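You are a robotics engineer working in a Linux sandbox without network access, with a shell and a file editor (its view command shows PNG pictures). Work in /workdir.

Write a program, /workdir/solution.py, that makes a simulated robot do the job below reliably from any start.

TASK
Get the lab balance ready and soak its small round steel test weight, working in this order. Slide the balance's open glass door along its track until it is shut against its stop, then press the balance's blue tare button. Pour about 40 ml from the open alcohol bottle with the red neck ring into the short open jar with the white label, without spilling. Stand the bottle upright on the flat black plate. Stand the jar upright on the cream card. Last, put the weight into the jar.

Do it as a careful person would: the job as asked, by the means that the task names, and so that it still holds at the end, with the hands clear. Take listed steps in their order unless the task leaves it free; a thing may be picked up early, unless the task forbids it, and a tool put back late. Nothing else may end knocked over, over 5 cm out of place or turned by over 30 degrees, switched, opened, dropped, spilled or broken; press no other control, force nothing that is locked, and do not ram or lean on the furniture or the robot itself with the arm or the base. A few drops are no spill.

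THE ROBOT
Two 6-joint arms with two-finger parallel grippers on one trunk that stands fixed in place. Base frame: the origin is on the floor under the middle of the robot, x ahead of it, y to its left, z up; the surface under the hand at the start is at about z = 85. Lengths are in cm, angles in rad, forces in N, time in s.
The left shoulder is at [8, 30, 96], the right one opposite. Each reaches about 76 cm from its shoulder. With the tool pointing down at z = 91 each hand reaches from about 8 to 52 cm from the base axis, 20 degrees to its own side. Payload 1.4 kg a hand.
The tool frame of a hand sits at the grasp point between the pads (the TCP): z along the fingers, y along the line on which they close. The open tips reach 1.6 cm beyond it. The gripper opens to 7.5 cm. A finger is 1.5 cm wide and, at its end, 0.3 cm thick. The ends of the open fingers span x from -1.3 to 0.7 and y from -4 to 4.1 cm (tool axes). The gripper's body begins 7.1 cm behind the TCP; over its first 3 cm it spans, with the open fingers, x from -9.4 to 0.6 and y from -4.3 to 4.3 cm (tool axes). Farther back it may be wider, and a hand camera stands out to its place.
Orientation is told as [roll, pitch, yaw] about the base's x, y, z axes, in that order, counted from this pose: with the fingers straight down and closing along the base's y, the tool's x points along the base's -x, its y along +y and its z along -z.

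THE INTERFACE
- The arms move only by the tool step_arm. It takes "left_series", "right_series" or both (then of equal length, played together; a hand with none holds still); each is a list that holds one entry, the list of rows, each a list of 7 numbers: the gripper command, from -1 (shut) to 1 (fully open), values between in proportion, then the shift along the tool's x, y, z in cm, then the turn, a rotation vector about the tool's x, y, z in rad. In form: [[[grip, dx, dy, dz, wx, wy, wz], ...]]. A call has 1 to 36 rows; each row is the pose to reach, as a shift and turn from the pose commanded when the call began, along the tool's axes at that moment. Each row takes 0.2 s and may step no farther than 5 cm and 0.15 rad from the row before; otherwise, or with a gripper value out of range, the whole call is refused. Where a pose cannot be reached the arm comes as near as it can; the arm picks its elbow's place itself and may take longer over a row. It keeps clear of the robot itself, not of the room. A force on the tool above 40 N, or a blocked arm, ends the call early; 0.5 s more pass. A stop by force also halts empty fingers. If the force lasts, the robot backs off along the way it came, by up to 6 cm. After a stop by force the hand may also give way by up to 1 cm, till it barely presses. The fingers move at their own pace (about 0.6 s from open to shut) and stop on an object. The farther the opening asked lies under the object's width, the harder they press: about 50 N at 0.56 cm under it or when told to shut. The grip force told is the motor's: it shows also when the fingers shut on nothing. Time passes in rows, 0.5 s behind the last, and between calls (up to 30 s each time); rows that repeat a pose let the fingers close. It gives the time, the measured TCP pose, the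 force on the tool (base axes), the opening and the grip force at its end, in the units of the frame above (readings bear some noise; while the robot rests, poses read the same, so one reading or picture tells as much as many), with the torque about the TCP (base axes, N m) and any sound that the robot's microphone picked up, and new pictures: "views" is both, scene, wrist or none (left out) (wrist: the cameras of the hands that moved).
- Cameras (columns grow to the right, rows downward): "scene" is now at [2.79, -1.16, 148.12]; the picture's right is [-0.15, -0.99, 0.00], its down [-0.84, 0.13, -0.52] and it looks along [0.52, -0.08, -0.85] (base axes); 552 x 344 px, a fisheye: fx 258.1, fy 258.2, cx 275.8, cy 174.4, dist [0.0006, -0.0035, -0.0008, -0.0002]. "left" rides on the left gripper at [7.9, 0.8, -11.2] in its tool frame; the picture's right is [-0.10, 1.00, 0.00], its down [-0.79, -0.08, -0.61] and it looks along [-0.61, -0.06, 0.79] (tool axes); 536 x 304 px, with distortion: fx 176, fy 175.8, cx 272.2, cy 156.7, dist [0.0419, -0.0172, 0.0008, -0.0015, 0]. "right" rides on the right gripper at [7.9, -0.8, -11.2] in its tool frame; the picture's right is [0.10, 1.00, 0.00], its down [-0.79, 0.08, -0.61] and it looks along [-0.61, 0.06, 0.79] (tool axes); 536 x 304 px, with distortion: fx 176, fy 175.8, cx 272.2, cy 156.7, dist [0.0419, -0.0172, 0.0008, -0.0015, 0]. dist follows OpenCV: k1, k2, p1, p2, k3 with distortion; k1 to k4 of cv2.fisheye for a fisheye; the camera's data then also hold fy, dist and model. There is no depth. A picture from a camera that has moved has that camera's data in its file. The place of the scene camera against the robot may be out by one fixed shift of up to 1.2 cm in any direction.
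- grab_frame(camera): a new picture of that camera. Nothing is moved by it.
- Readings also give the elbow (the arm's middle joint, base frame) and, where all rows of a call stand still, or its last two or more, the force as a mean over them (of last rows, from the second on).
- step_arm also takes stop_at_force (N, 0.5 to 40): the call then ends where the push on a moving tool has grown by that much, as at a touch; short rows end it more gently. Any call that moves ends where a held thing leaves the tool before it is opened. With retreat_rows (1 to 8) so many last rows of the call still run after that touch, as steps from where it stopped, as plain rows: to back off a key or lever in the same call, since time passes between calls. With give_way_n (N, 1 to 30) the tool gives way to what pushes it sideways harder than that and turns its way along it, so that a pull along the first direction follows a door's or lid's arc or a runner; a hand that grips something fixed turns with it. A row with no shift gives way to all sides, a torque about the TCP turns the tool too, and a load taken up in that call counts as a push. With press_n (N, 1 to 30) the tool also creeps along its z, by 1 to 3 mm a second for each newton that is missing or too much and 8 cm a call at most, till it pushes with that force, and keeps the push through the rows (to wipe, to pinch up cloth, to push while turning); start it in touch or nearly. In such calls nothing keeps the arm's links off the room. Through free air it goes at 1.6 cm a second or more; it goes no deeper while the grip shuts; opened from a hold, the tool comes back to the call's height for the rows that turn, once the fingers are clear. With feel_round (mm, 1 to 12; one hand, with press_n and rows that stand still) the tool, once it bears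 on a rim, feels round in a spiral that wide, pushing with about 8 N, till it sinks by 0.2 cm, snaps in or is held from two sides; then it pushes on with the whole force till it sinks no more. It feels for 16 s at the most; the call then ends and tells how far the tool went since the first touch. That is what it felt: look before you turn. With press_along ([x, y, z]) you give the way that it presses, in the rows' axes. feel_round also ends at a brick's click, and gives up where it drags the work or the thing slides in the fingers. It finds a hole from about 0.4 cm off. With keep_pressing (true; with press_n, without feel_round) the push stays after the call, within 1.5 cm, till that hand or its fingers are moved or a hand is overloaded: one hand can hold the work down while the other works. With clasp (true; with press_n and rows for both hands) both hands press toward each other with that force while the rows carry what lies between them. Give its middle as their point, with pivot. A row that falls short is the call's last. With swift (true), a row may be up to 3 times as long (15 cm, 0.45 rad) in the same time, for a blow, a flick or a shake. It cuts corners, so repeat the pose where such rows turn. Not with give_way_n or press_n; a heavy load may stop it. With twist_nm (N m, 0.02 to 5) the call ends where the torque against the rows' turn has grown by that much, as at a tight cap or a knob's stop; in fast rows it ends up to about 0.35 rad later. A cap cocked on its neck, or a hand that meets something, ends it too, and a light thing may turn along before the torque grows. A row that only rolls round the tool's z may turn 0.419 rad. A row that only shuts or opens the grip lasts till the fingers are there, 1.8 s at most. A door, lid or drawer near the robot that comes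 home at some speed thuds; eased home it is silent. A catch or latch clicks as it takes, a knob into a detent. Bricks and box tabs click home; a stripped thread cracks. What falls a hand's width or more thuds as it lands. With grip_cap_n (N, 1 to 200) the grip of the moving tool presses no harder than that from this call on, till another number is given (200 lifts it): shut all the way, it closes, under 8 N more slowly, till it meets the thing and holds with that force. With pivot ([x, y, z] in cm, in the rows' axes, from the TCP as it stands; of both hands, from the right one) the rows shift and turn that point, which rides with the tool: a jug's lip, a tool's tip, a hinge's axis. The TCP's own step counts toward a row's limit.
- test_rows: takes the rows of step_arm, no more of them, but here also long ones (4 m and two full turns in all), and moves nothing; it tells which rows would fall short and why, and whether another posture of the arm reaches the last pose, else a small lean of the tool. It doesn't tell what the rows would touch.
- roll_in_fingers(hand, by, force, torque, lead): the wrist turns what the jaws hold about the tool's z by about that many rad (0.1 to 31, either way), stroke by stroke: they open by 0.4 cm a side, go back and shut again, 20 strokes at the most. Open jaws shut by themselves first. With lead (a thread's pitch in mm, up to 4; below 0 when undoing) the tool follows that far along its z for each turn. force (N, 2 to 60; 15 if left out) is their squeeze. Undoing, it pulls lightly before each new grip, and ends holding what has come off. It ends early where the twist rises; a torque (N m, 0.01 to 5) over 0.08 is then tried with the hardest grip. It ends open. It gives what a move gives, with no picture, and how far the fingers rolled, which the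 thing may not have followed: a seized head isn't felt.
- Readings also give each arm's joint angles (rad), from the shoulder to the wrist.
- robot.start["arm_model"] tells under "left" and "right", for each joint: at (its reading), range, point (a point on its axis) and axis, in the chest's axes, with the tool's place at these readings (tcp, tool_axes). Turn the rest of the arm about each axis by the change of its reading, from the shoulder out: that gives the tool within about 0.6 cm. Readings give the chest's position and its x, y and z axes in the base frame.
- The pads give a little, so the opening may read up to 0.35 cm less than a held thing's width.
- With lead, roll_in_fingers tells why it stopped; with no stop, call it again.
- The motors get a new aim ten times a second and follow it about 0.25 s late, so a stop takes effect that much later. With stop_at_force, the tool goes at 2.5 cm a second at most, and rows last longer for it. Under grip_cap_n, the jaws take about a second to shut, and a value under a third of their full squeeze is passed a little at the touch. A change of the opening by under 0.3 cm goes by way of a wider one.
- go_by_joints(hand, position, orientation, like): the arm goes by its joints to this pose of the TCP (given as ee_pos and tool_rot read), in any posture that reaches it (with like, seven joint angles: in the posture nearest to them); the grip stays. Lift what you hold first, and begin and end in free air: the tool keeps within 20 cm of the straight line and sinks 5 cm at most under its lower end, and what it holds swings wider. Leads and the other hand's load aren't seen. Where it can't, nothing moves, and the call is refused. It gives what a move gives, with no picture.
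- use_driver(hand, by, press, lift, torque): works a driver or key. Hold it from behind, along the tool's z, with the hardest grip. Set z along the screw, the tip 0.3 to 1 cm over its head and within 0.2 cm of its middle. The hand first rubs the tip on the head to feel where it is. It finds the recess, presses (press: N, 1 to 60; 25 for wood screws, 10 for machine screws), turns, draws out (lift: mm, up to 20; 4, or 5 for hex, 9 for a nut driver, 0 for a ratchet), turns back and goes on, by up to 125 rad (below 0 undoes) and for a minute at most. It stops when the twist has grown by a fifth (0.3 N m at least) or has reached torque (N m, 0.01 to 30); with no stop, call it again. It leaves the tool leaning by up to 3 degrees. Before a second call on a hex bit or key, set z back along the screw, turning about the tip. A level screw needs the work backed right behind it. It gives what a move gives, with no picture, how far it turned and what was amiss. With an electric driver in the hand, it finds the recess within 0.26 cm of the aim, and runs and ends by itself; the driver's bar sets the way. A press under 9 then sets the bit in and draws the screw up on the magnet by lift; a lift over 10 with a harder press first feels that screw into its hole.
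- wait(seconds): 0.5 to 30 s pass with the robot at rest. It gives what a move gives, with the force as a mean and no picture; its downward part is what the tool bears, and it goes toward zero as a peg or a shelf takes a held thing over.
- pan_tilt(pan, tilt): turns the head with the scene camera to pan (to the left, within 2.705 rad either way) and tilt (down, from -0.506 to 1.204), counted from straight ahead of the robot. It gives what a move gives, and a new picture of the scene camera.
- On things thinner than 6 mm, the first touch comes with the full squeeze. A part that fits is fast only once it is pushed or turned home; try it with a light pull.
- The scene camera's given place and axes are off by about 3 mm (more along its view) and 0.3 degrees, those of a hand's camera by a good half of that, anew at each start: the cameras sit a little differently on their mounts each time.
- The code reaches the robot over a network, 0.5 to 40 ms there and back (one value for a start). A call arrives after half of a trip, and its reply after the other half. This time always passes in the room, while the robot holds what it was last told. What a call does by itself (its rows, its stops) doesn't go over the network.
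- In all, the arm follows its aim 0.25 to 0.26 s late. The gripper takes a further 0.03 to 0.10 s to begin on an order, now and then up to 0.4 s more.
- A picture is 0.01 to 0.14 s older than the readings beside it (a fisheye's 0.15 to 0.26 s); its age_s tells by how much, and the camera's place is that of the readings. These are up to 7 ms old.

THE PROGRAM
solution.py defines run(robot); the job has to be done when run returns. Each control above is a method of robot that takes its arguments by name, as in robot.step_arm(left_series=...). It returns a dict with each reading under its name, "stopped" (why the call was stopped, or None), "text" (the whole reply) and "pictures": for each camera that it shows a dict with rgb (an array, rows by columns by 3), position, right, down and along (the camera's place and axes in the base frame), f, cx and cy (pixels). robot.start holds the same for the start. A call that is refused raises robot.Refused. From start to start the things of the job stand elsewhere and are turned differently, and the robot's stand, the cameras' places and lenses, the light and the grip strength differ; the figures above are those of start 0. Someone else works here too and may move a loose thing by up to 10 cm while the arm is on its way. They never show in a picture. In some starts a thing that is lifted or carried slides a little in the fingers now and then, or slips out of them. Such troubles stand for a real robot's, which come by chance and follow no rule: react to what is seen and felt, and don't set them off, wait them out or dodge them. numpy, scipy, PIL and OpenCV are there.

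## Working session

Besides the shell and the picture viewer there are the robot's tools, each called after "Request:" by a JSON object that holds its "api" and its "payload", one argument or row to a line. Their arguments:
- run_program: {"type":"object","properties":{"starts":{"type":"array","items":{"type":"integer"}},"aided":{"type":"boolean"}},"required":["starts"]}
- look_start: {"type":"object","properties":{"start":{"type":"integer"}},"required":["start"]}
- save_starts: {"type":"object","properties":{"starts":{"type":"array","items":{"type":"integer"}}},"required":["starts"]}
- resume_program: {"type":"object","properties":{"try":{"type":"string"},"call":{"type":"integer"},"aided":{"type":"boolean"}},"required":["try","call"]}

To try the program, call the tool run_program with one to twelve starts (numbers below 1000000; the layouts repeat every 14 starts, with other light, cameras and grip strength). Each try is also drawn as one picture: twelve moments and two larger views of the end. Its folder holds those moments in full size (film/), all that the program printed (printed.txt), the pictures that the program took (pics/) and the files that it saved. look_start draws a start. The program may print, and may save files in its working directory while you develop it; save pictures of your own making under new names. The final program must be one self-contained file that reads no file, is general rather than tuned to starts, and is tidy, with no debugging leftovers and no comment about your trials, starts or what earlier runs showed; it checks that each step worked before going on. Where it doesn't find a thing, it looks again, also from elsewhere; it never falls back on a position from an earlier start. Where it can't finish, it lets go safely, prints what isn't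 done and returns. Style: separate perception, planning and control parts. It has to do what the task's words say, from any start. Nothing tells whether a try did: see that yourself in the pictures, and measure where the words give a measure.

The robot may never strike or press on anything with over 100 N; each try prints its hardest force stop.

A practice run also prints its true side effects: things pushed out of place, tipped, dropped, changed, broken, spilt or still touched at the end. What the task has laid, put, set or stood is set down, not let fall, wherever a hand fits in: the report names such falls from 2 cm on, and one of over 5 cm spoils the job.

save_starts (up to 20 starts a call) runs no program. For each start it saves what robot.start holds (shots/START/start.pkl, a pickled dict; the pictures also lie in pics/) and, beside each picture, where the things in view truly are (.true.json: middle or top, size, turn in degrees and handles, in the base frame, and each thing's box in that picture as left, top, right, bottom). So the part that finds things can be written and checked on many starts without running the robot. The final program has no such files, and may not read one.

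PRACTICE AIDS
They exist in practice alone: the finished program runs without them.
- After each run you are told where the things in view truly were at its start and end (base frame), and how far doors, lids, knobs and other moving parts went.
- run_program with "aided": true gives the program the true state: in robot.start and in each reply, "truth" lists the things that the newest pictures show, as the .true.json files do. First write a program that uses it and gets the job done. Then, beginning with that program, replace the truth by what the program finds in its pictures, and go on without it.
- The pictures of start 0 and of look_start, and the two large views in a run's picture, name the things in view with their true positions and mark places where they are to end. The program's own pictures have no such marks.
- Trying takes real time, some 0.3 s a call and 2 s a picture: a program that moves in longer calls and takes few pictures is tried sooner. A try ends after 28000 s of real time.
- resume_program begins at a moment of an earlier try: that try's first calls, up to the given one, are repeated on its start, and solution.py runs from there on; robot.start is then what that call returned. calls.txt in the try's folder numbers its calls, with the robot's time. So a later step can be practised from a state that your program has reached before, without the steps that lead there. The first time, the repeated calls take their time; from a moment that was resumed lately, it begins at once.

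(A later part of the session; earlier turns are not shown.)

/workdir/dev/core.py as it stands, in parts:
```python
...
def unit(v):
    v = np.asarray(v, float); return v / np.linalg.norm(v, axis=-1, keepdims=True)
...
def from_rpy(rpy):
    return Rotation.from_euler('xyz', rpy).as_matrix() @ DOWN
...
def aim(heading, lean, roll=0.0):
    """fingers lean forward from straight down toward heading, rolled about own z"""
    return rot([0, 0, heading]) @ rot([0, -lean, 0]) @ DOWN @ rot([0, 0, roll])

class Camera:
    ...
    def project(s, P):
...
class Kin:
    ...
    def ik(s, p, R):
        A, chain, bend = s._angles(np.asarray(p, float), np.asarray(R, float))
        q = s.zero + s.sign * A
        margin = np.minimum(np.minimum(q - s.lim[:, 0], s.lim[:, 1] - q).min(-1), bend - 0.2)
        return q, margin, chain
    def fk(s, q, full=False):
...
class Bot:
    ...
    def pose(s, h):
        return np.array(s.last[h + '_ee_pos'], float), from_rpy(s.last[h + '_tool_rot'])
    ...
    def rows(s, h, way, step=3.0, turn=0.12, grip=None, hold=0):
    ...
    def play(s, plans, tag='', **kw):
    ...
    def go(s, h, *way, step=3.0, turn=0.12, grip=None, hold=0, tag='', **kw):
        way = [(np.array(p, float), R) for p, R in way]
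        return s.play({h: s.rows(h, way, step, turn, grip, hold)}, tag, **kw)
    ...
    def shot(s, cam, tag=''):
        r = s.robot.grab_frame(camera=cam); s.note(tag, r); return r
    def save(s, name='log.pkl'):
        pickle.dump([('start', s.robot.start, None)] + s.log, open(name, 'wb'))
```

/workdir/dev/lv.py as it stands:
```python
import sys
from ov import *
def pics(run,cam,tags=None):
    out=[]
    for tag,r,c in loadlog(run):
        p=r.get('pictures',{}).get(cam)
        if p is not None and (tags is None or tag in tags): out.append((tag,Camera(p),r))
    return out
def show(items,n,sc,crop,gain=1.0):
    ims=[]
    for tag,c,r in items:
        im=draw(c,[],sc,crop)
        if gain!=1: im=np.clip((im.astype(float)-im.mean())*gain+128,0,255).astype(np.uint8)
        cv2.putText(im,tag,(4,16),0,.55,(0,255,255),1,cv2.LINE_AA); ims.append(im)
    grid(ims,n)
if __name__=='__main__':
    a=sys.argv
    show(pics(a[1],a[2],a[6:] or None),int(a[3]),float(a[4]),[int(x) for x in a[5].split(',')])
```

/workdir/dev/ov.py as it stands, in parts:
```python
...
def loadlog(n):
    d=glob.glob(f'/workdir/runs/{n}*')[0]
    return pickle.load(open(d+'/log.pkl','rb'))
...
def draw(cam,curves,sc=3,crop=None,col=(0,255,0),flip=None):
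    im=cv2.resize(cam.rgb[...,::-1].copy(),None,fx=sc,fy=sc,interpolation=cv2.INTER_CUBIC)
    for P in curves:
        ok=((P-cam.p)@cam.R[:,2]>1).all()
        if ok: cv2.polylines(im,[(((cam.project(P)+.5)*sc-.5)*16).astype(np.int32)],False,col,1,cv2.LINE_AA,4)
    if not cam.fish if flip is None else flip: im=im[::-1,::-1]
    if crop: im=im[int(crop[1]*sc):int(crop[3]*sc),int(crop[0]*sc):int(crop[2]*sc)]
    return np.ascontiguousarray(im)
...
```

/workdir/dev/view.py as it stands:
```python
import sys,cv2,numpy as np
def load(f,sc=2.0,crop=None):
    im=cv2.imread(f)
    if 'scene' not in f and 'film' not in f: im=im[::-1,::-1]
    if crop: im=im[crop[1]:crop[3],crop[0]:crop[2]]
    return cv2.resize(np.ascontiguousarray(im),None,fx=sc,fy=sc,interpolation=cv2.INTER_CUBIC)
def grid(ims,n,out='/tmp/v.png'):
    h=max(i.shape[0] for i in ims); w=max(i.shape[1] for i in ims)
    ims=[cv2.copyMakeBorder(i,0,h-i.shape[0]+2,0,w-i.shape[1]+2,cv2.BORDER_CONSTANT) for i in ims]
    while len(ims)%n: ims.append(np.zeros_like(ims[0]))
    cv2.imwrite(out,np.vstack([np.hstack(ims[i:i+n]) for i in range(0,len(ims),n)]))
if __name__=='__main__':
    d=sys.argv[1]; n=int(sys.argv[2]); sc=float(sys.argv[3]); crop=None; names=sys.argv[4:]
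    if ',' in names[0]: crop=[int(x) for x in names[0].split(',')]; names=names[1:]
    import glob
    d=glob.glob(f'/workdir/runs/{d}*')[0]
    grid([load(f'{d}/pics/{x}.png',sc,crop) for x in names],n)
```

View /tmp/v1.png

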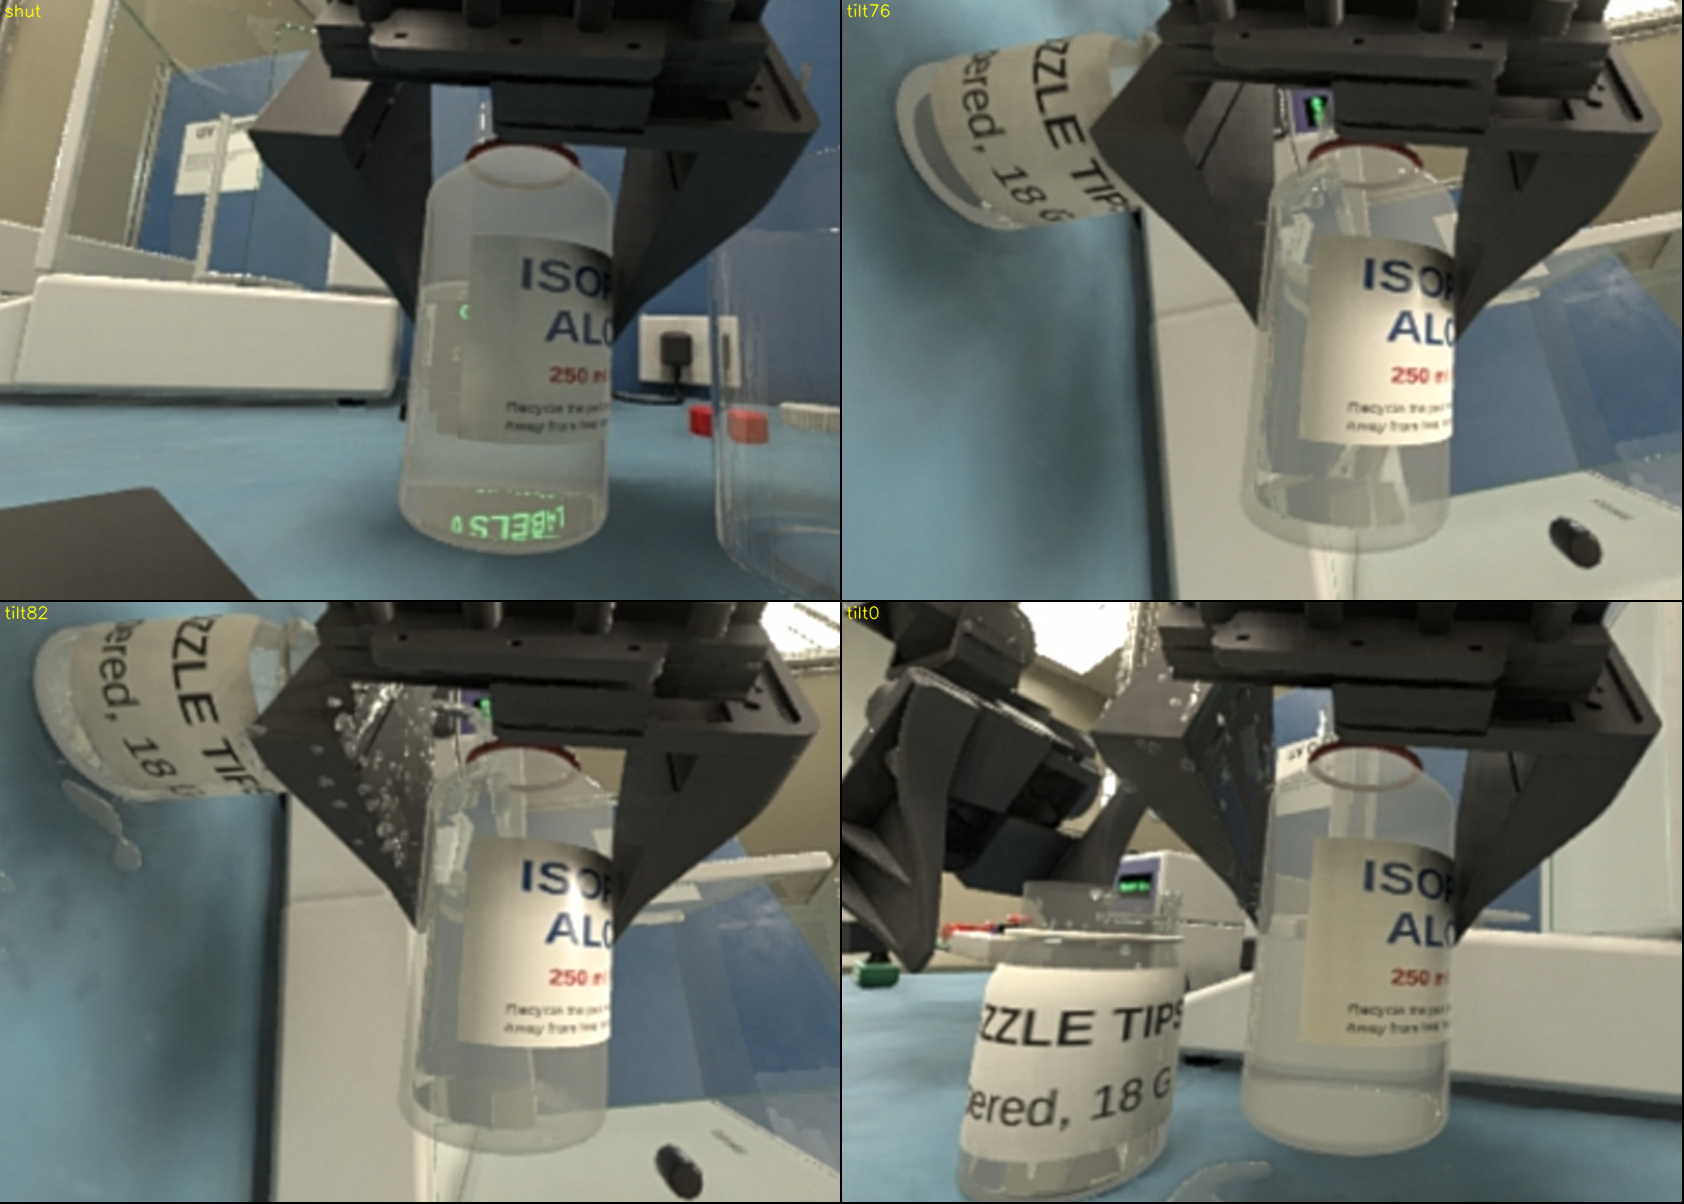

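View /tmp/v.png

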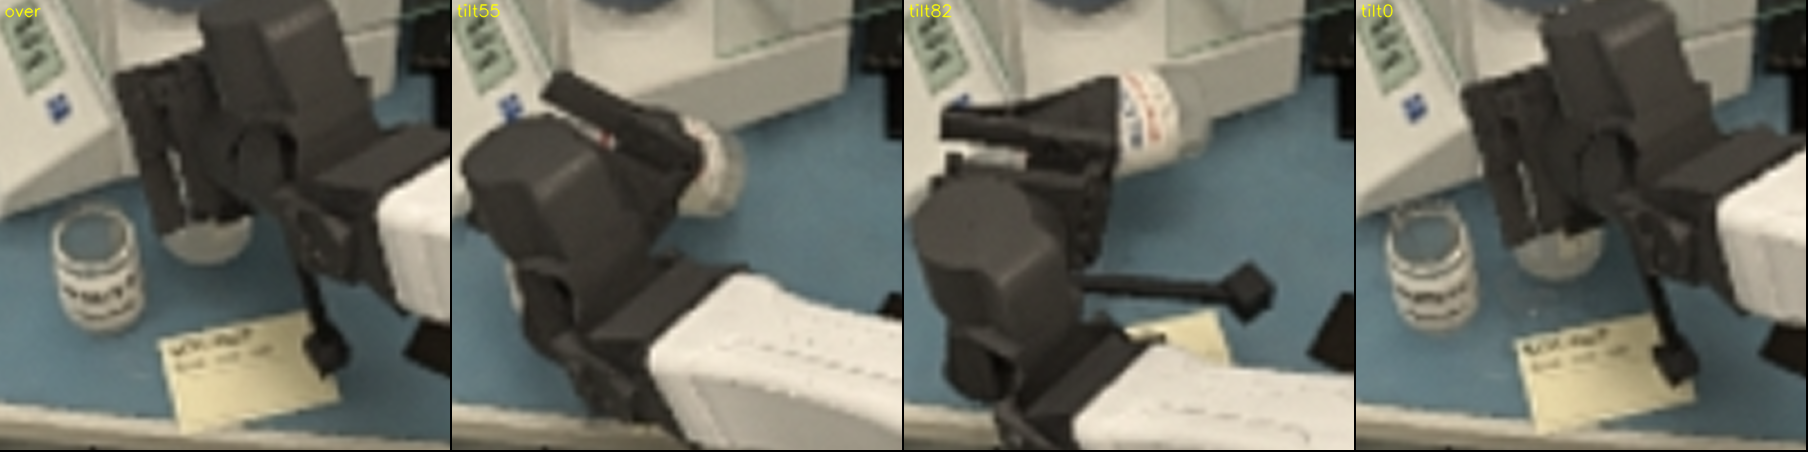

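```bash
cd /workdir/dev; cat > e5.py <<'E'
def run(robot):
    b = Bot(robot)
    try:
        D = np.radians
        A = np.array
        r = b.play({'left': b.rows('left', [(A([39.7, 30, 98.]), aim(0, 0.1)), (A([36, 14, 106.]), aim(D(-85), D(60)))]),
                    'right': b.rows('right', [(A([39.7, -30, 98.]), aim(0, 0.1)), (A([44, -14, 100.]), aim(D(0), D(50)))])}, 'side', views='both')
        b.go('right', ([44, -6, 101.], aim(0, D(50))), tag='side2', views='both'); b.shot('left', 'side2')
        b.go('right', ([44, -6, 101.], aim(0, D(50))), grip=-1, hold=4, tag='shut', views='wrist'); b.shot('left', 'shut')
        b.go('right', ([44, -6, 101.], aim(0, D(50))), grip=-0.6, hold=4, tag='part', views='wrist')
        b.go('right', ([44, -10, 104.], aim(0, D(70), D(80))), grip=1, tag='rolled', views='both'); b.shot('left', 'rolled')
        b.go('right', ([44, -10, 104.], aim(0, D(70), D(-80))), grip=1, tag='rolled2', views='both'); b.shot('left', 'rolled2')
        b.go('right', ([38, -6, 104.], aim(D(75), D(70), D(0))), grip=1, tag='front', views='both'); b.shot('left', 'front')
    finally:
        b.save()
E
cat core.py e5.py > ../solution.py
```

```text
(no output)
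```

Request:
{"api": "run_program", "payload": {
  "starts": [12]
}}

```text
start 12: the program ran to its end; ended at 21 s after 12 calls; force stops 0; side effects: none; picture: runs/007_start12/film.png
truly, at the start (base frame, cm): lab balance side door middle [80.1, -9.1, 104.2], slid to 10.8 (shut 0.0, open 10.8); lab balance tare button middle [72.4, 12.6, 91.1], slid to -0.0 (shut 0.0, open 0.2); alcohol bottle middle [71.2, -21.9, 91.4], turned 10.0 degrees; nozzle tip jar middle [55.4, 14.3, 89.4], turned -89.0 degrees; black shim plate middle [57.9, -22.6, 85.1], turned 172.0 degrees; lot card middle [58.4, -2.8, 85.0], turned -107.0 degrees; test weight middle [61.5, 26.0, 86.8], turned 177.0 degrees; lab beaker middle [66.0, -35.0, 89.7], turned -90.0 degrees; nozzle tip middle [60.0, -50.0, 86.5], turned -90.0 degrees; nozzle tip middle [60.0, -53.0, 86.5], turned -90.0 degrees; nozzle tip middle [60.0, -56.0, 86.5], turned -90.0 degrees; pre-inked stamp middle [60.0, 60.0, 88.7], turned -90.0 degrees; sponge middle [71.0, -51.0, 86.6]; curing box cord middle [80.8, 34.4, 85.8]
truly, at the end (base frame, cm): lab balance side door middle [80.1, -9.1, 104.2], slid to 10.8 (shut 0.0, open 10.8); lab balance tare button middle [72.4, 12.6, 91.1], slid to -0.0 (shut 0.0, open 0.2); alcohol bottle middle [71.2, -21.9, 91.4], turned 10.0 degrees; nozzle tip jar middle [55.4, 14.3, 89.4], turned -89.0 degrees; black shim plate middle [57.9, -22.6, 85.1], turned 172.0 degrees; lot card middle [58.4, -2.8, 85.0], turned -107.0 degrees; lab beaker middle [66.0, -35.0, 89.7], turned -90.0 degrees
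truly, parts that move: lab balance side door slides from 0 (shut) to 108 (open) mm: 108 at the start, 108 to 108 on the way, 108 at the end; lab balance tare button slides from 0 (shut) to 2 (open) mm: -0 at the start, -0 to -0 on the way, -0 at the end
side left t=4.5 cmd [ 36.  14. 106.] err [-0.1   0.2  -0.14] [ 0.4 -0.3  0.6] F [-4.6, -1.2, -3.4] open 7.5 0.0
side right t=4.5 cmd [ 44. -14. 100.] err [ 0.02 -0.06 -0.13] [-0.3  0.7  0.1] F [3.5, 0.8, 1.3] open 7.52 0.1
side2 right t=5.6 cmd [ 44.  -6. 101.] err [-0.05 -0.05  0.04] [ 0.3 -0.1  0. ] F [-4.3, -5.3, -2.5] open 7.52 0.1
shut right t=7.6 cmd [ 44.  -6. 101.] err [-0.04 -0.07  0.06] [ 0.2 -0.2 -0. ] F [-1.5, -2.2, -0.3] open 0.04 39.3
part right t=9.4 cmd [ 44.  -6. 101.] err [-0.05 -0.05  0.06] [ 0.3 -0.2  0. ] F [-0.2, -0.1, -0.9] open 1.48 0.1
rolled right t=12.3 cmd [ 44. -10. 104.] err [ 0.03  0.21 -0.29] [-0.6  0.6  0.7] F [0.3, -1.2, 0.2] open 7.5 0.0
rolled2 right t=17.9 cmd [ 44. -10. 104.] err [ 0.11 -0.06  0.36] [ 0.6 -0.2  0.1] F [-0.5, -2.5, -0.7] open 7.5 0.0
front right t=21.2 cmd [ 38.  -6. 104.] err [-0.05  0.06  0.32] [-0.1 -0.6  0.2] F [2.9, -0.2, 2.7] open 7.5 0.1
```

```bash
cd /workdir/dev; cat > t2.py <<'E'
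from lv import *
ims=[]
for tag,c,r in pics('007','left',['side2','rolled','rolled2','front']):
    p,R=np.array(r['right_ee_pos']) if 'right_ee_pos' in r else None, None
    L=loadlog('007'); rr=[x[1] for x in L if x[0]==tag and 'right_ee_pos' in x[1]][-1]
    p,R=np.array(rr['right_ee_pos']),from_rpy(rr['right_tool_rot'])
    cur=[]
    if tag=='side2':
        for x in range(-10,11,2): cur.append(np.array([[x,3.75,z] for z in np.linspace(-24,2,14)]))
        for z in range(-24,3,2): cur.append(np.array([[x,3.75,z] for x in np.linspace(-10,10,11)]))
    im=draw(c,[p+q@R.T for q in cur],2.6,(100,10,440,260),(0,120,0))
    im=(255*(im/255.)**0.6).astype(np.uint8)
    ims.append(im)
grid(ims,2)
E
python3 t2.py
```

```text
(no output)
```

View /tmp/v.png

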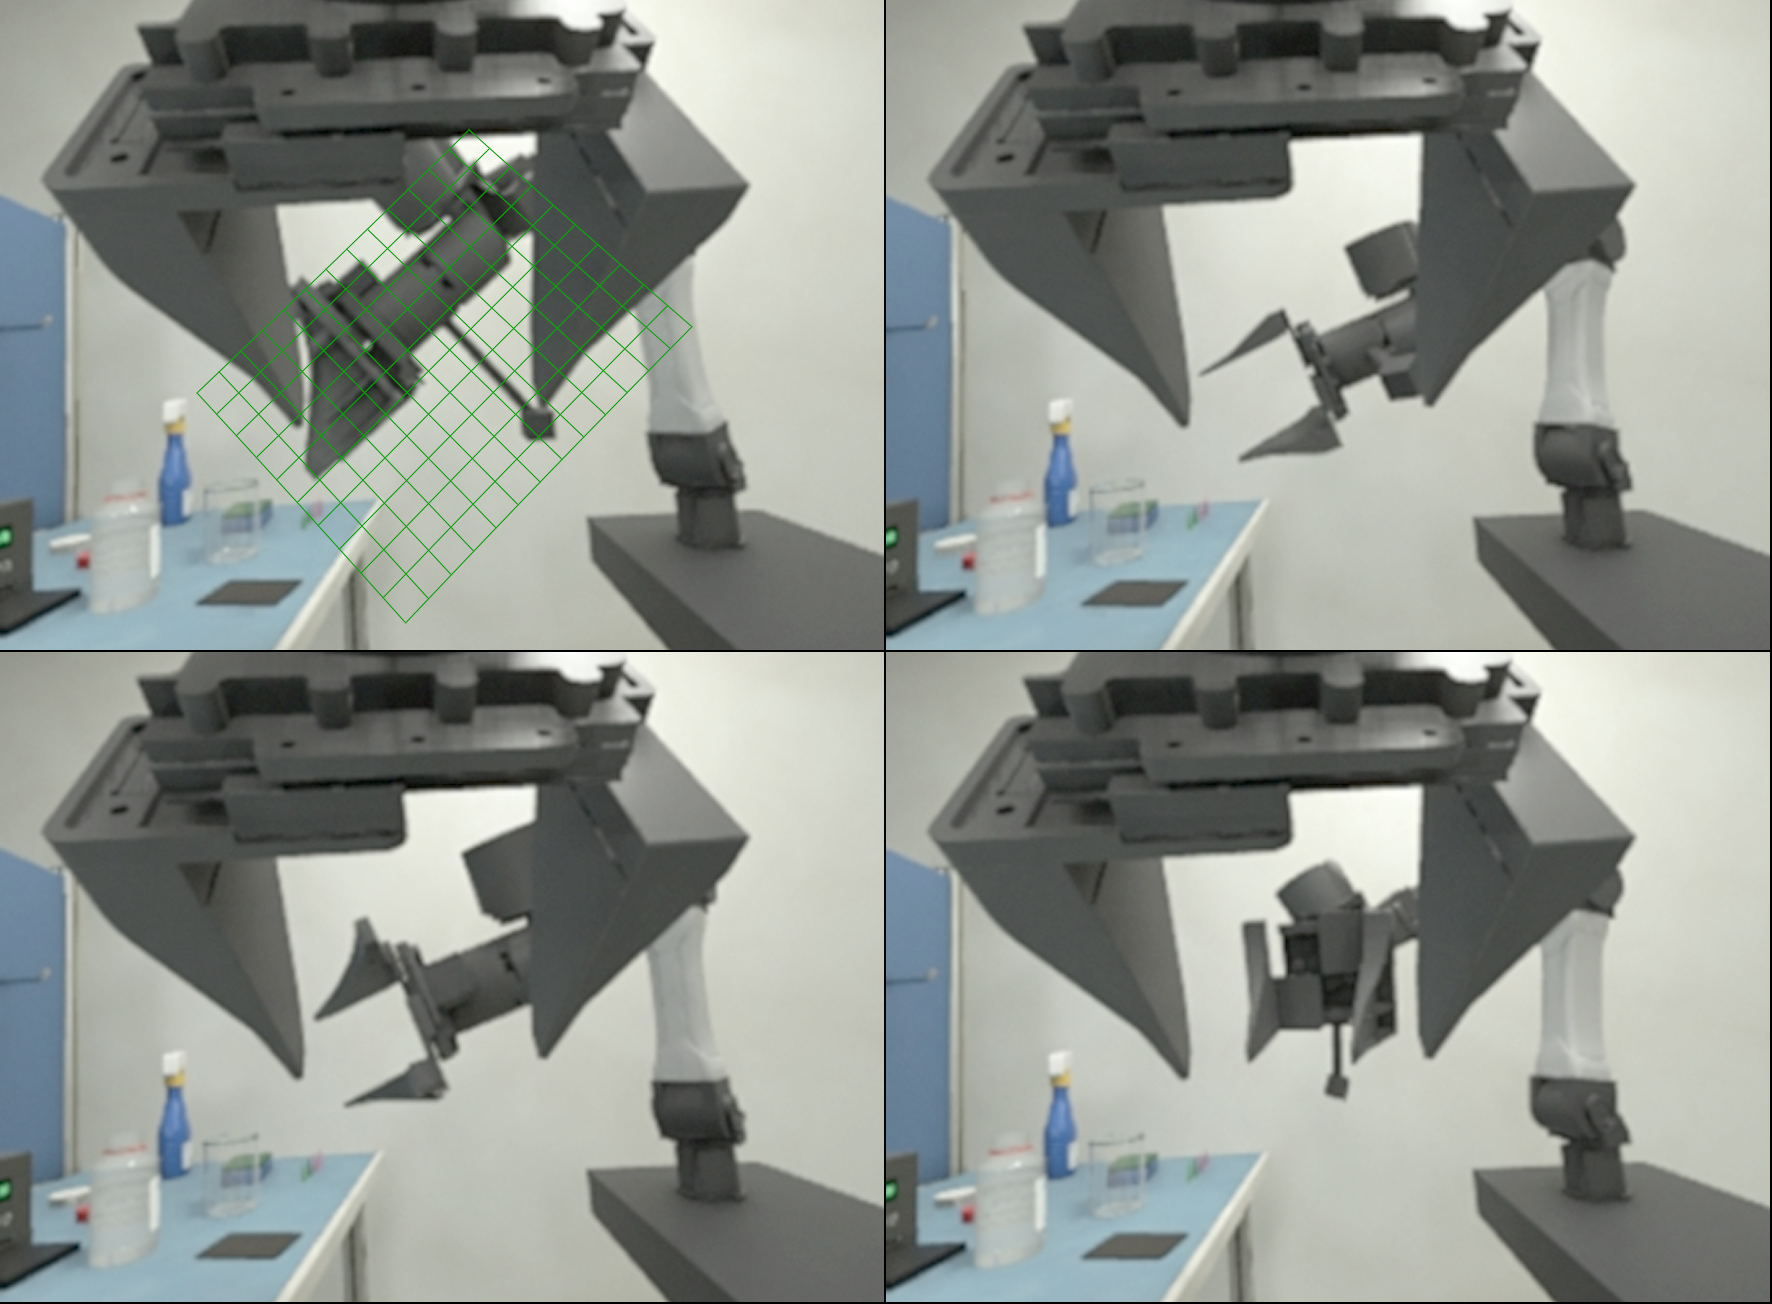

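```bash
cd /workdir/dev; cat > t3.py <<'E'
from lv import *
L=loadlog('007')
def rectify(c,fn,xs,ys,gam=.5):
    X,Y=np.meshgrid(xs,ys); uv=c.project(fn(X,Y)).astype(np.float32)
    im=cv2.remap(c.rgb[...,::-1].copy(),uv[...,0],uv[...,1],cv2.INTER_CUBIC)
    im=(255*(im/255.)**gam).astype(np.uint8); s=1/abs(xs[1]-xs[0])
    for v in range(int(np.ceil(xs.min())),int(xs.max())+1):
        i=int(np.argmin(abs(xs-v)))
        if v%2==0: cv2.line(im,(i,0),(i,len(ys)),(0,160,0) if v else (0,0,255),1); cv2.putText(im,str(v),(i+2,12),0,.4,(0,0,255))
    for v in range(int(np.ceil(ys.min())),int(ys.max())+1):
        i=int(np.argmin(abs(ys-v)))
        if v%2==0: cv2.line(im,(0,i),(len(xs),i),(0,160,0) if v else (0,0,255),1); cv2.putText(im,str(v),(2,i-2),0,.4,(0,0,255))
    return im
if __name__=='__main__':
  ims=[]
  for tag,y in [('shut',0)]:
    c=pics('007','left',[tag])[-1][1]
    rr=[x[1] for x in L if x[0]==tag and 'right_ee_pos' in x[1]][-1]
    p,R=np.array(rr['right_ee_pos']),from_rpy(rr['right_tool_rot'])
    ims.append(rectify(c,lambda X,Z:p+np.stack([X,X*0+y,Z],-1)@R.T,np.arange(-15,12,1/24),np.arange(-26,4,1/24)))
  c=pics('007','right',['side2'])[-1][1]
  rr=[x[1] for x in L if x[0]=='side2' and 'right_ee_pos' in x[1]][0]
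  p,R=np.array(rr['right_ee_pos']),from_rpy(rr['right_tool_rot'])
  ims.append(rectify(c,lambda X,Z:p+np.stack([X,X*0+3.75,Z],-1)@R.T,np.arange(-10,3,1/50),np.arange(-10,4,1/50)))
  c=pics('007','right',['part'])[-1][1]
  ims.append(rectify(c,lambda Y,Z:p+np.stack([Y*0+.6,Y,Z],-1)@R.T,np.arange(-5,5,1/50),np.arange(-10,4,1/50)))
  grid(ims,3)
E
python3 t3.py
```

```text
(no output)
```

View /tmp/v.png

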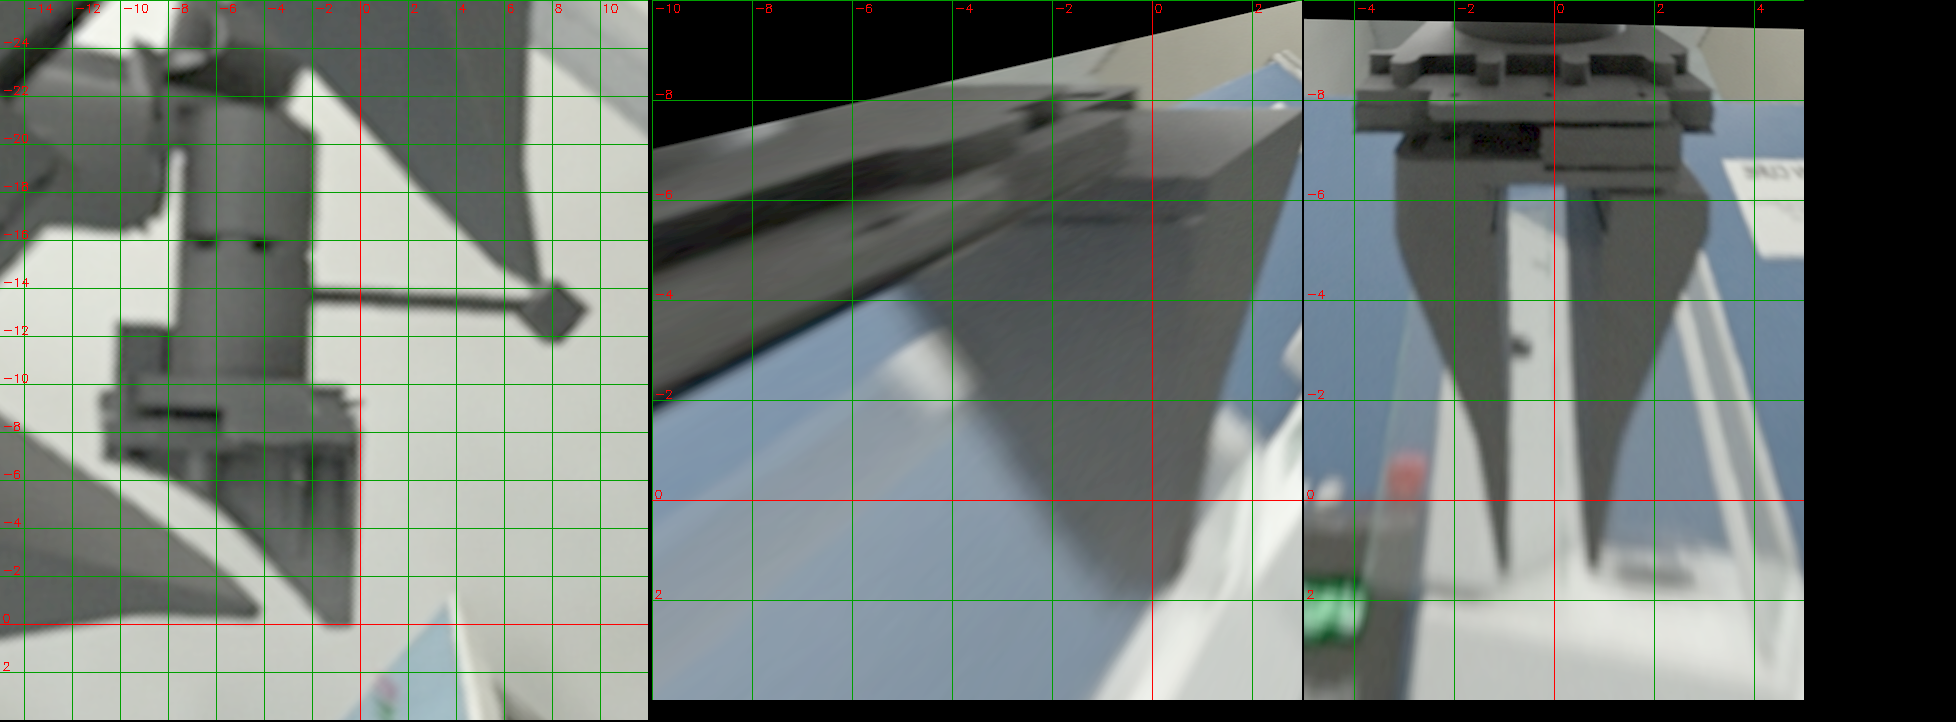

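```bash
cd /workdir/dev; cat > t4.py <<'E'
from t3 import *
ims=[]
for run,cam,tag,c0,w,h,s in [('004','right','bottle near',(55.9,-15.9),5,15,55),('004','left','jar in',(49.6,17.3),4,11,75),('004','left','weight',(43.1,34.9),2.2,5.5,150),('006','left','obs55',(49.6,17.4),4,11,75)]:
    c=pics(run,cam,[tag])[-1][1]
    d=unit(np.r_[np.array(c0)-c.p[:2],0]); n=np.array([d[1],-d[0],0])
    ims.append(rectify(c,lambda X,Z:np.r_[c0,85]+X[...,None]*n+Z[...,None]*np.array([0,0,1]),np.arange(-w,w,1/s),np.arange(h-1.5,-1.5,-1/s),1))
    print(c.p,np.linalg.norm(np.array(c0)-c.p[:2]))
cv2.imwrite('/tmp/v.png',np.hstack([i[:820] for i in ims]))
E
python3 t4.py
```

```text
[ 38.01 -21.74  90.82] 18.819078085814937
[36.75 22.08 91.31] 13.710247991921955
[29.36 34.63 89.95] 13.74265258238016
[47.17 43.66 91.31] 26.372191793629895
```

View /tmp/v.png

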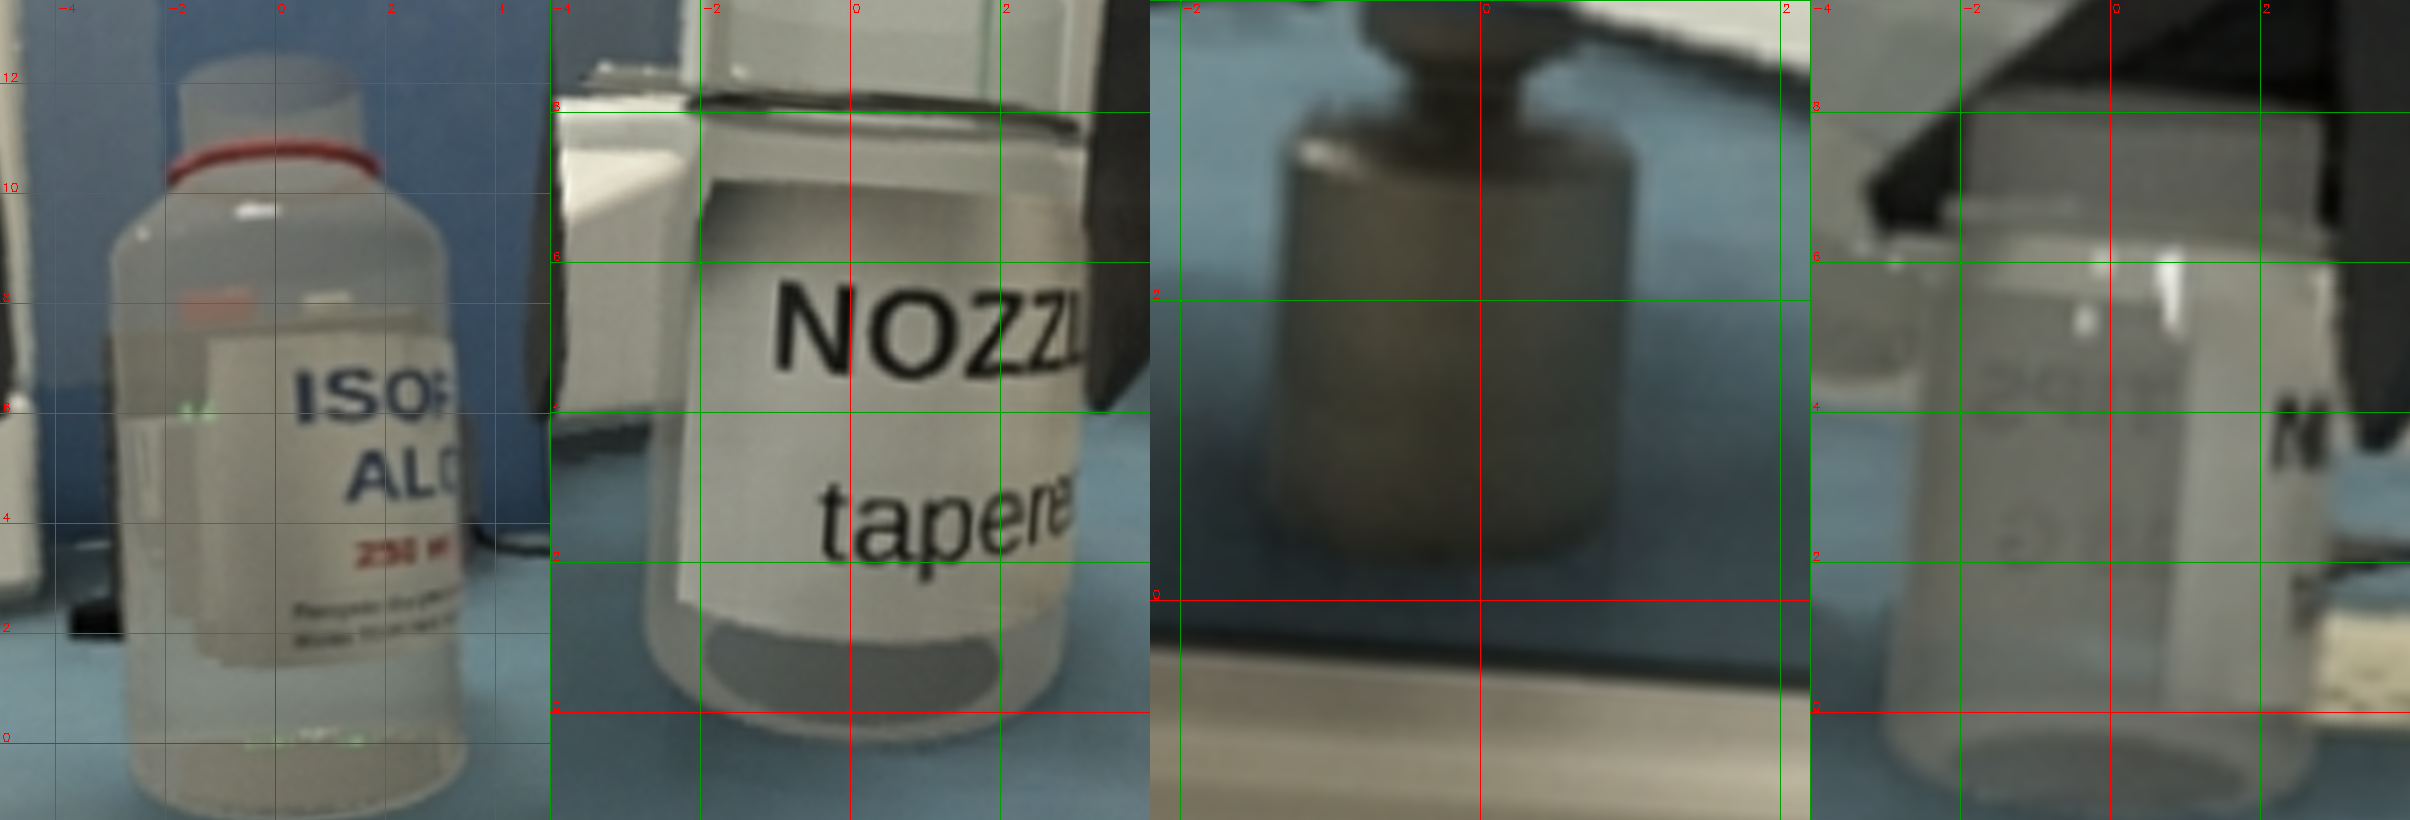

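```bash
cd /workdir/dev; cat > t5.py <<'E'
from ov import *
np.set_printoptions(precision=3,suppress=True,linewidth=200)
for run in ['006','004']:
  L=loadlog(run); st=L[0][1]; h='right'
  k=Kin(st['arm_model'][h],np.array(st['chest position']))
  for tag,r,c in L[1:]:
    if h+'_ee_pos' not in r or tag in('wait','pan') or tag.startswith('obs'): continue
    p,R=np.array(r[h+'_ee_pos']),from_rpy(r[h+'_tool_rot'])
    q=k.ik(p,R)[0]; qc=k.ik(*c[h])[0]
    pc,Rc,pts,axs=k.fk(q,True)
    tau=-np.cross(axs,pc-pts)[:,2]/100
    print(f'{tag:12s}',np.degrees(q-qc).round(1),tau.round(2))
E
python3 t5.py
```

```text
park         [-0.3  0.3 -0.3  0.4 -0.1  0.2] [-0.    0.31  0.42  0.17  0.   -0.  ]
bottle       [-0.2 -0.7  0.6 -0.4 -0.3 -0.3] [-0.    0.5   0.4   0.19  0.    0.  ]
shut         [-0.2 -0.7  0.6 -0.4 -0.1 -0.3] [-0.    0.5   0.4   0.19  0.    0.  ]
lift         [-0.3  1.4  0.8  1.5 -0.3 -0.2] [-0.    0.49  0.41  0.18  0.    0.  ]
settle       [-0.2  1.1  1.2  2.  -0.1 -0.2] [-0.    0.5   0.42  0.19 -0.    0.  ]
settle       [-0.2  1.1  0.8  2.1 -0.1 -0.3] [-0.    0.5   0.43  0.19  0.    0.  ]
settle       [-0.3  1.1  0.3  2.1 -0.1 -0.2] [-0.    0.5   0.43  0.19  0.    0.  ]
settle       [-0.2  1.1  0.2  1.8  0.  -0.2] [-0.    0.5   0.43  0.19 -0.    0.  ]
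over         [-0.3 -0.3  1.3  1.2 -0.6 -0.4] [-0.    0.61  0.43  0.19 -0.01  0.  ]
settle       [-0.2 -0.   1.3  0.9 -0.4 -0.5] [-0.    0.61  0.43  0.19 -0.01  0.  ]
tilt30       [-0.3 -0.2  1.1  2.  -0.8  0.5] [-0.    0.61  0.42  0.17 -0.04  0.02]
tilt55       [-0.3 -0.1  0.6  2.6 -0.8  1. ] [-0.    0.6   0.4   0.16 -0.05  0.04]
tilt62       [-0.3 -0.2  0.3  1.6 -0.8  0.9] [-0.    0.6   0.39  0.16 -0.04  0.04]
tilt66       [-0.3 -0.1  0.2  1.8 -0.6  0.9] [-0.    0.6   0.39  0.15 -0.04  0.04]
tilt70       [-0.3 -0.3  0.2  2.1 -1.   1. ] [-0.    0.6   0.39  0.15 -0.04  0.04]
tilt73       [-0.2 -0.2  0.2  1.7 -0.7  0.8] [-0.    0.6   0.38  0.15 -0.03  0.04]
tilt76       [-0.2 -0.   0.2  1.9 -0.4  0.8] [-0.    0.6   0.38  0.15 -0.03  0.04]
tilt79       [-0.3 -0.1  0.3  2.2 -0.5  1.2] [-0.    0.6   0.38  0.15 -0.02  0.04]
tilt82       [-0.3 -0.4  0.4  1.5 -0.5  0.7] [-0.    0.6   0.38  0.15 -0.01  0.04]
tilt45       [ 0.2  1.5  0.  -0.2  0.3  0. ] [-0.    0.6   0.4   0.16 -0.05  0.03]
tilt0        [ 0.1  1.6 -0.2  1.2  0.2 -0.5] [-0.    0.61  0.43  0.18 -0.01  0.  ]
park         [0.3 0.  0.  0.  0.9 0.4] [ 0.    0.19  0.37  0.14 -0.    0.  ]
knob         [-0.3 -0.9  0.8  0.4 -0.2 -0.2] [-0.    0.6   0.46  0.21 -0.    0.  ]
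knob near    [-0.3 -0.9  0.9 -0.8 -0.4 -0.2] [-0.    0.64  0.46  0.21  0.    0.  ]
weight       [-0.3 -0.8  0.7 -0.7 -0.4 -0.2] [-0.    0.64  0.46  0.21  0.    0.  ]
weight       [-0.3 -0.8  0.6 -0.6 -0.4 -0.2] [-0.    0.64  0.46  0.21  0.    0.  ]
weight above [-0.3 -0.8  0.6 -0.6 -0.4 -0.2] [-0.    0.64  0.46  0.21  0.    0.  ]
jar          [-0.3 -0.9  0.8 -0.8 -0.3 -0.2] [-0.    0.64  0.46  0.21  0.    0.  ]
jar in       [-0.3 -0.9  0.8 -0.8 -0.3 -0.2] [-0.    0.64  0.46  0.21  0.    0.  ]
jar out      [-0.3 -0.8  0.6 -0.7 -0.3 -0.2] [-0.    0.64  0.46  0.21  0.    0.  ]
bottle far   [ 0.2 -0.6 -0.5  0.8  0.2  0.1] [-0.    0.4   0.39  0.19  0.    0.  ]
bottle near  [ 0.1 -0.4  0.4 -0.3  0.2  0.1] [-0.    0.45  0.4   0.19  0.    0.  ]
```

```bash
cd /workdir/dev; cat > data.py <<'E'
from ov import *
import os
def start(s):
    st=pickle.load(open(f'/workdir/shots/{s}/start.pkl','rb')); T={}
    for c in ['scene','left','right']:
        for t in json.load(open(f'/workdir/shots/{s}/pics/000_{c}.true.json'))['things']: T.setdefault(t['name'],t)
    return st,T
def balance_truth(T):
    d=T['lab balance side door']; a=np.array(d['axis'][:2]); ang=np.radians(round(np.degrees(np.arctan2(-a[1],-a[0]))/15)*15)
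    F=np.array([np.cos(ang),np.sin(ang),0]); S=np.array([-F[1],F[0],0])
    o=np.array(d['handles'][0])+F*(7.8-(10.8-d['now']))-S*11.89; o[2]=85
    return o,np.c_[F,S,[0,0,1]]
E
cat > t6.py <<'E'
from data import *
from t3 import rectify
ims=[]
for s in [1,7,13]:
    st,T=start(s); c=Camera(st['pictures']['scene']); o,B=balance_truth(T)
    if s==1:
      ims.append(rectify(c,lambda X,Z:o+np.stack([X,X*0+10,Z],-1)@B.T,np.arange(19,-24,-1/21),np.arange(34,-2,-1/21),1))
c=Camera(start(7)[0]['pictures']['scene']); o,B=balance_truth(start(7)[1])
ims.append(rectify(c,lambda S,F:o+np.stack([F,S,6.0-(F-9.37)*.41],-1)@B.T,np.arange(-13,13,1/30),np.arange(0,20,1/30),1))
grid(ims,2)
E
python3 t6.py
```

```text
(no output)
```

View /tmp/v.png

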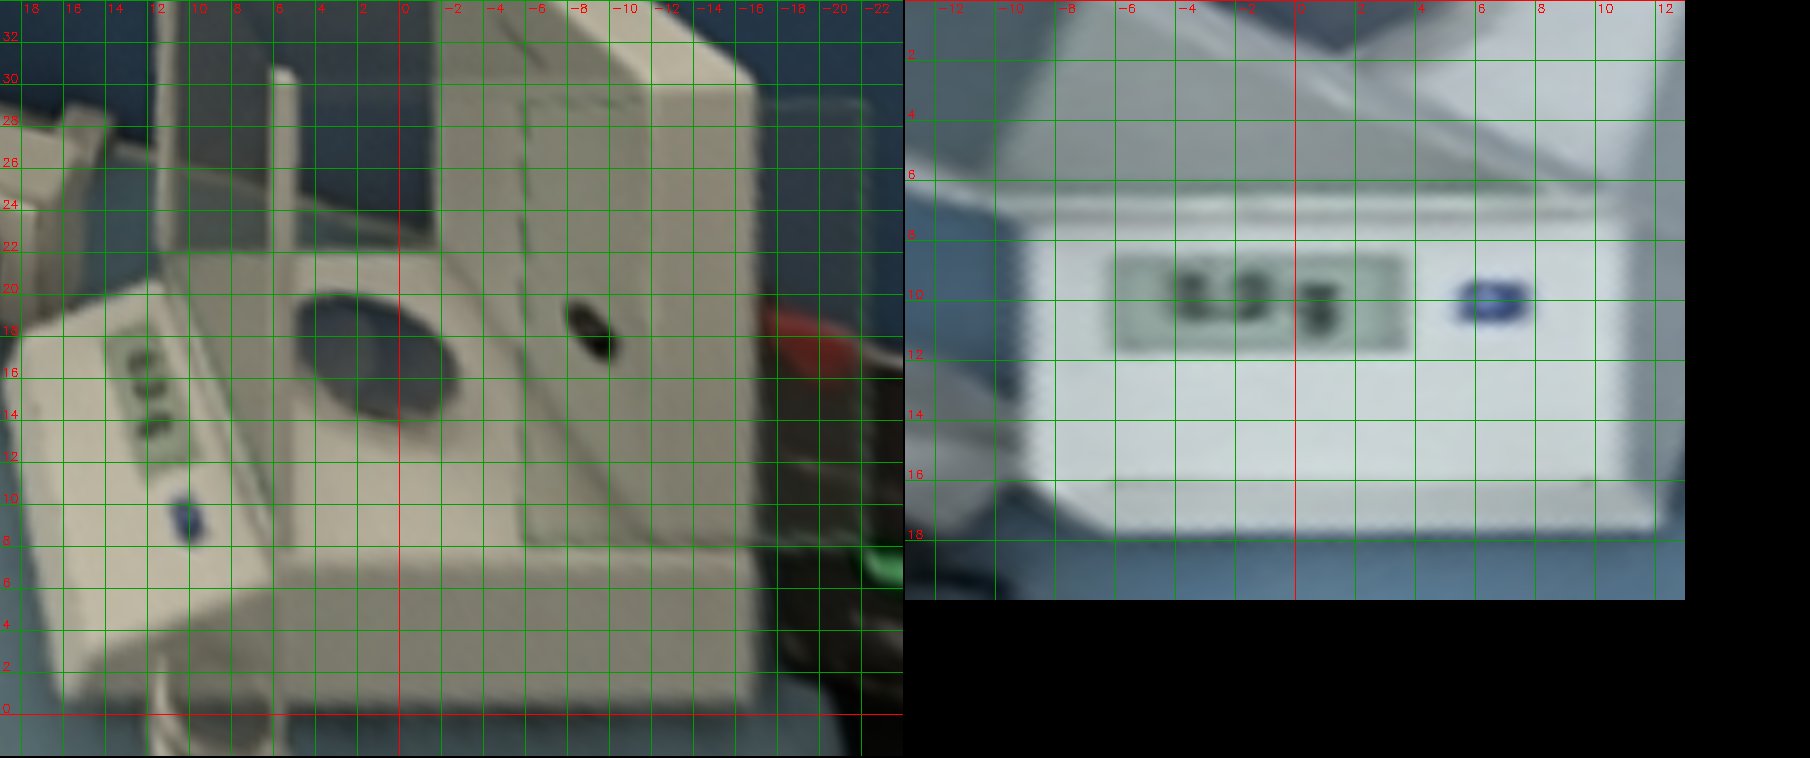

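```bash
cd /workdir/dev; cat > t7.py <<'E'
from ov import *
np.set_printoptions(precision=3,suppress=True,linewidth=200)
X=[];Y=[]
for run in ['006','004','007']:
  L=loadlog(run); st=L[0][1]
  for h in ['left','right']:
   k=Kin(st['arm_model'][h],np.array(st['chest position']))
   for tag,r,c in L[1:]:
    if h+'_ee_pos' not in r: continue
    p,R=np.array(r[h+'_ee_pos']),from_rpy(r[h+'_tool_rot'])
    q=k.ik(p,R)[0]; qc=k.ik(*c[h])[0]
    pc,Rc,pts,axs=k.fk(q,True)
    tau=np.cross(axs,pc-pts)@np.array(r[h+'_ft_force'])/100+axs@np.array(r[h+'_moment'])
    X.append(q-qc);Y.append(tau)
X=np.array(X);Y=np.array(Y)
for j in range(6): print(j,(X[:,j]@Y[:,j])/(X[:,j]@X[:,j]),np.corrcoef(X[:,j],Y[:,j])[0,1])
E
python3 t7.py
```

```text
0 60.89776837567543 0.43865439026797015
1 7.810801586880208 0.34066938393235696
2 88.12239792218796 0.7937213227526857
3 -8.716797153709718 -0.36727977540006373
4 -10.292887333187451 -0.41365319336387407
5 7.327850955950188 0.38857552306393706
```

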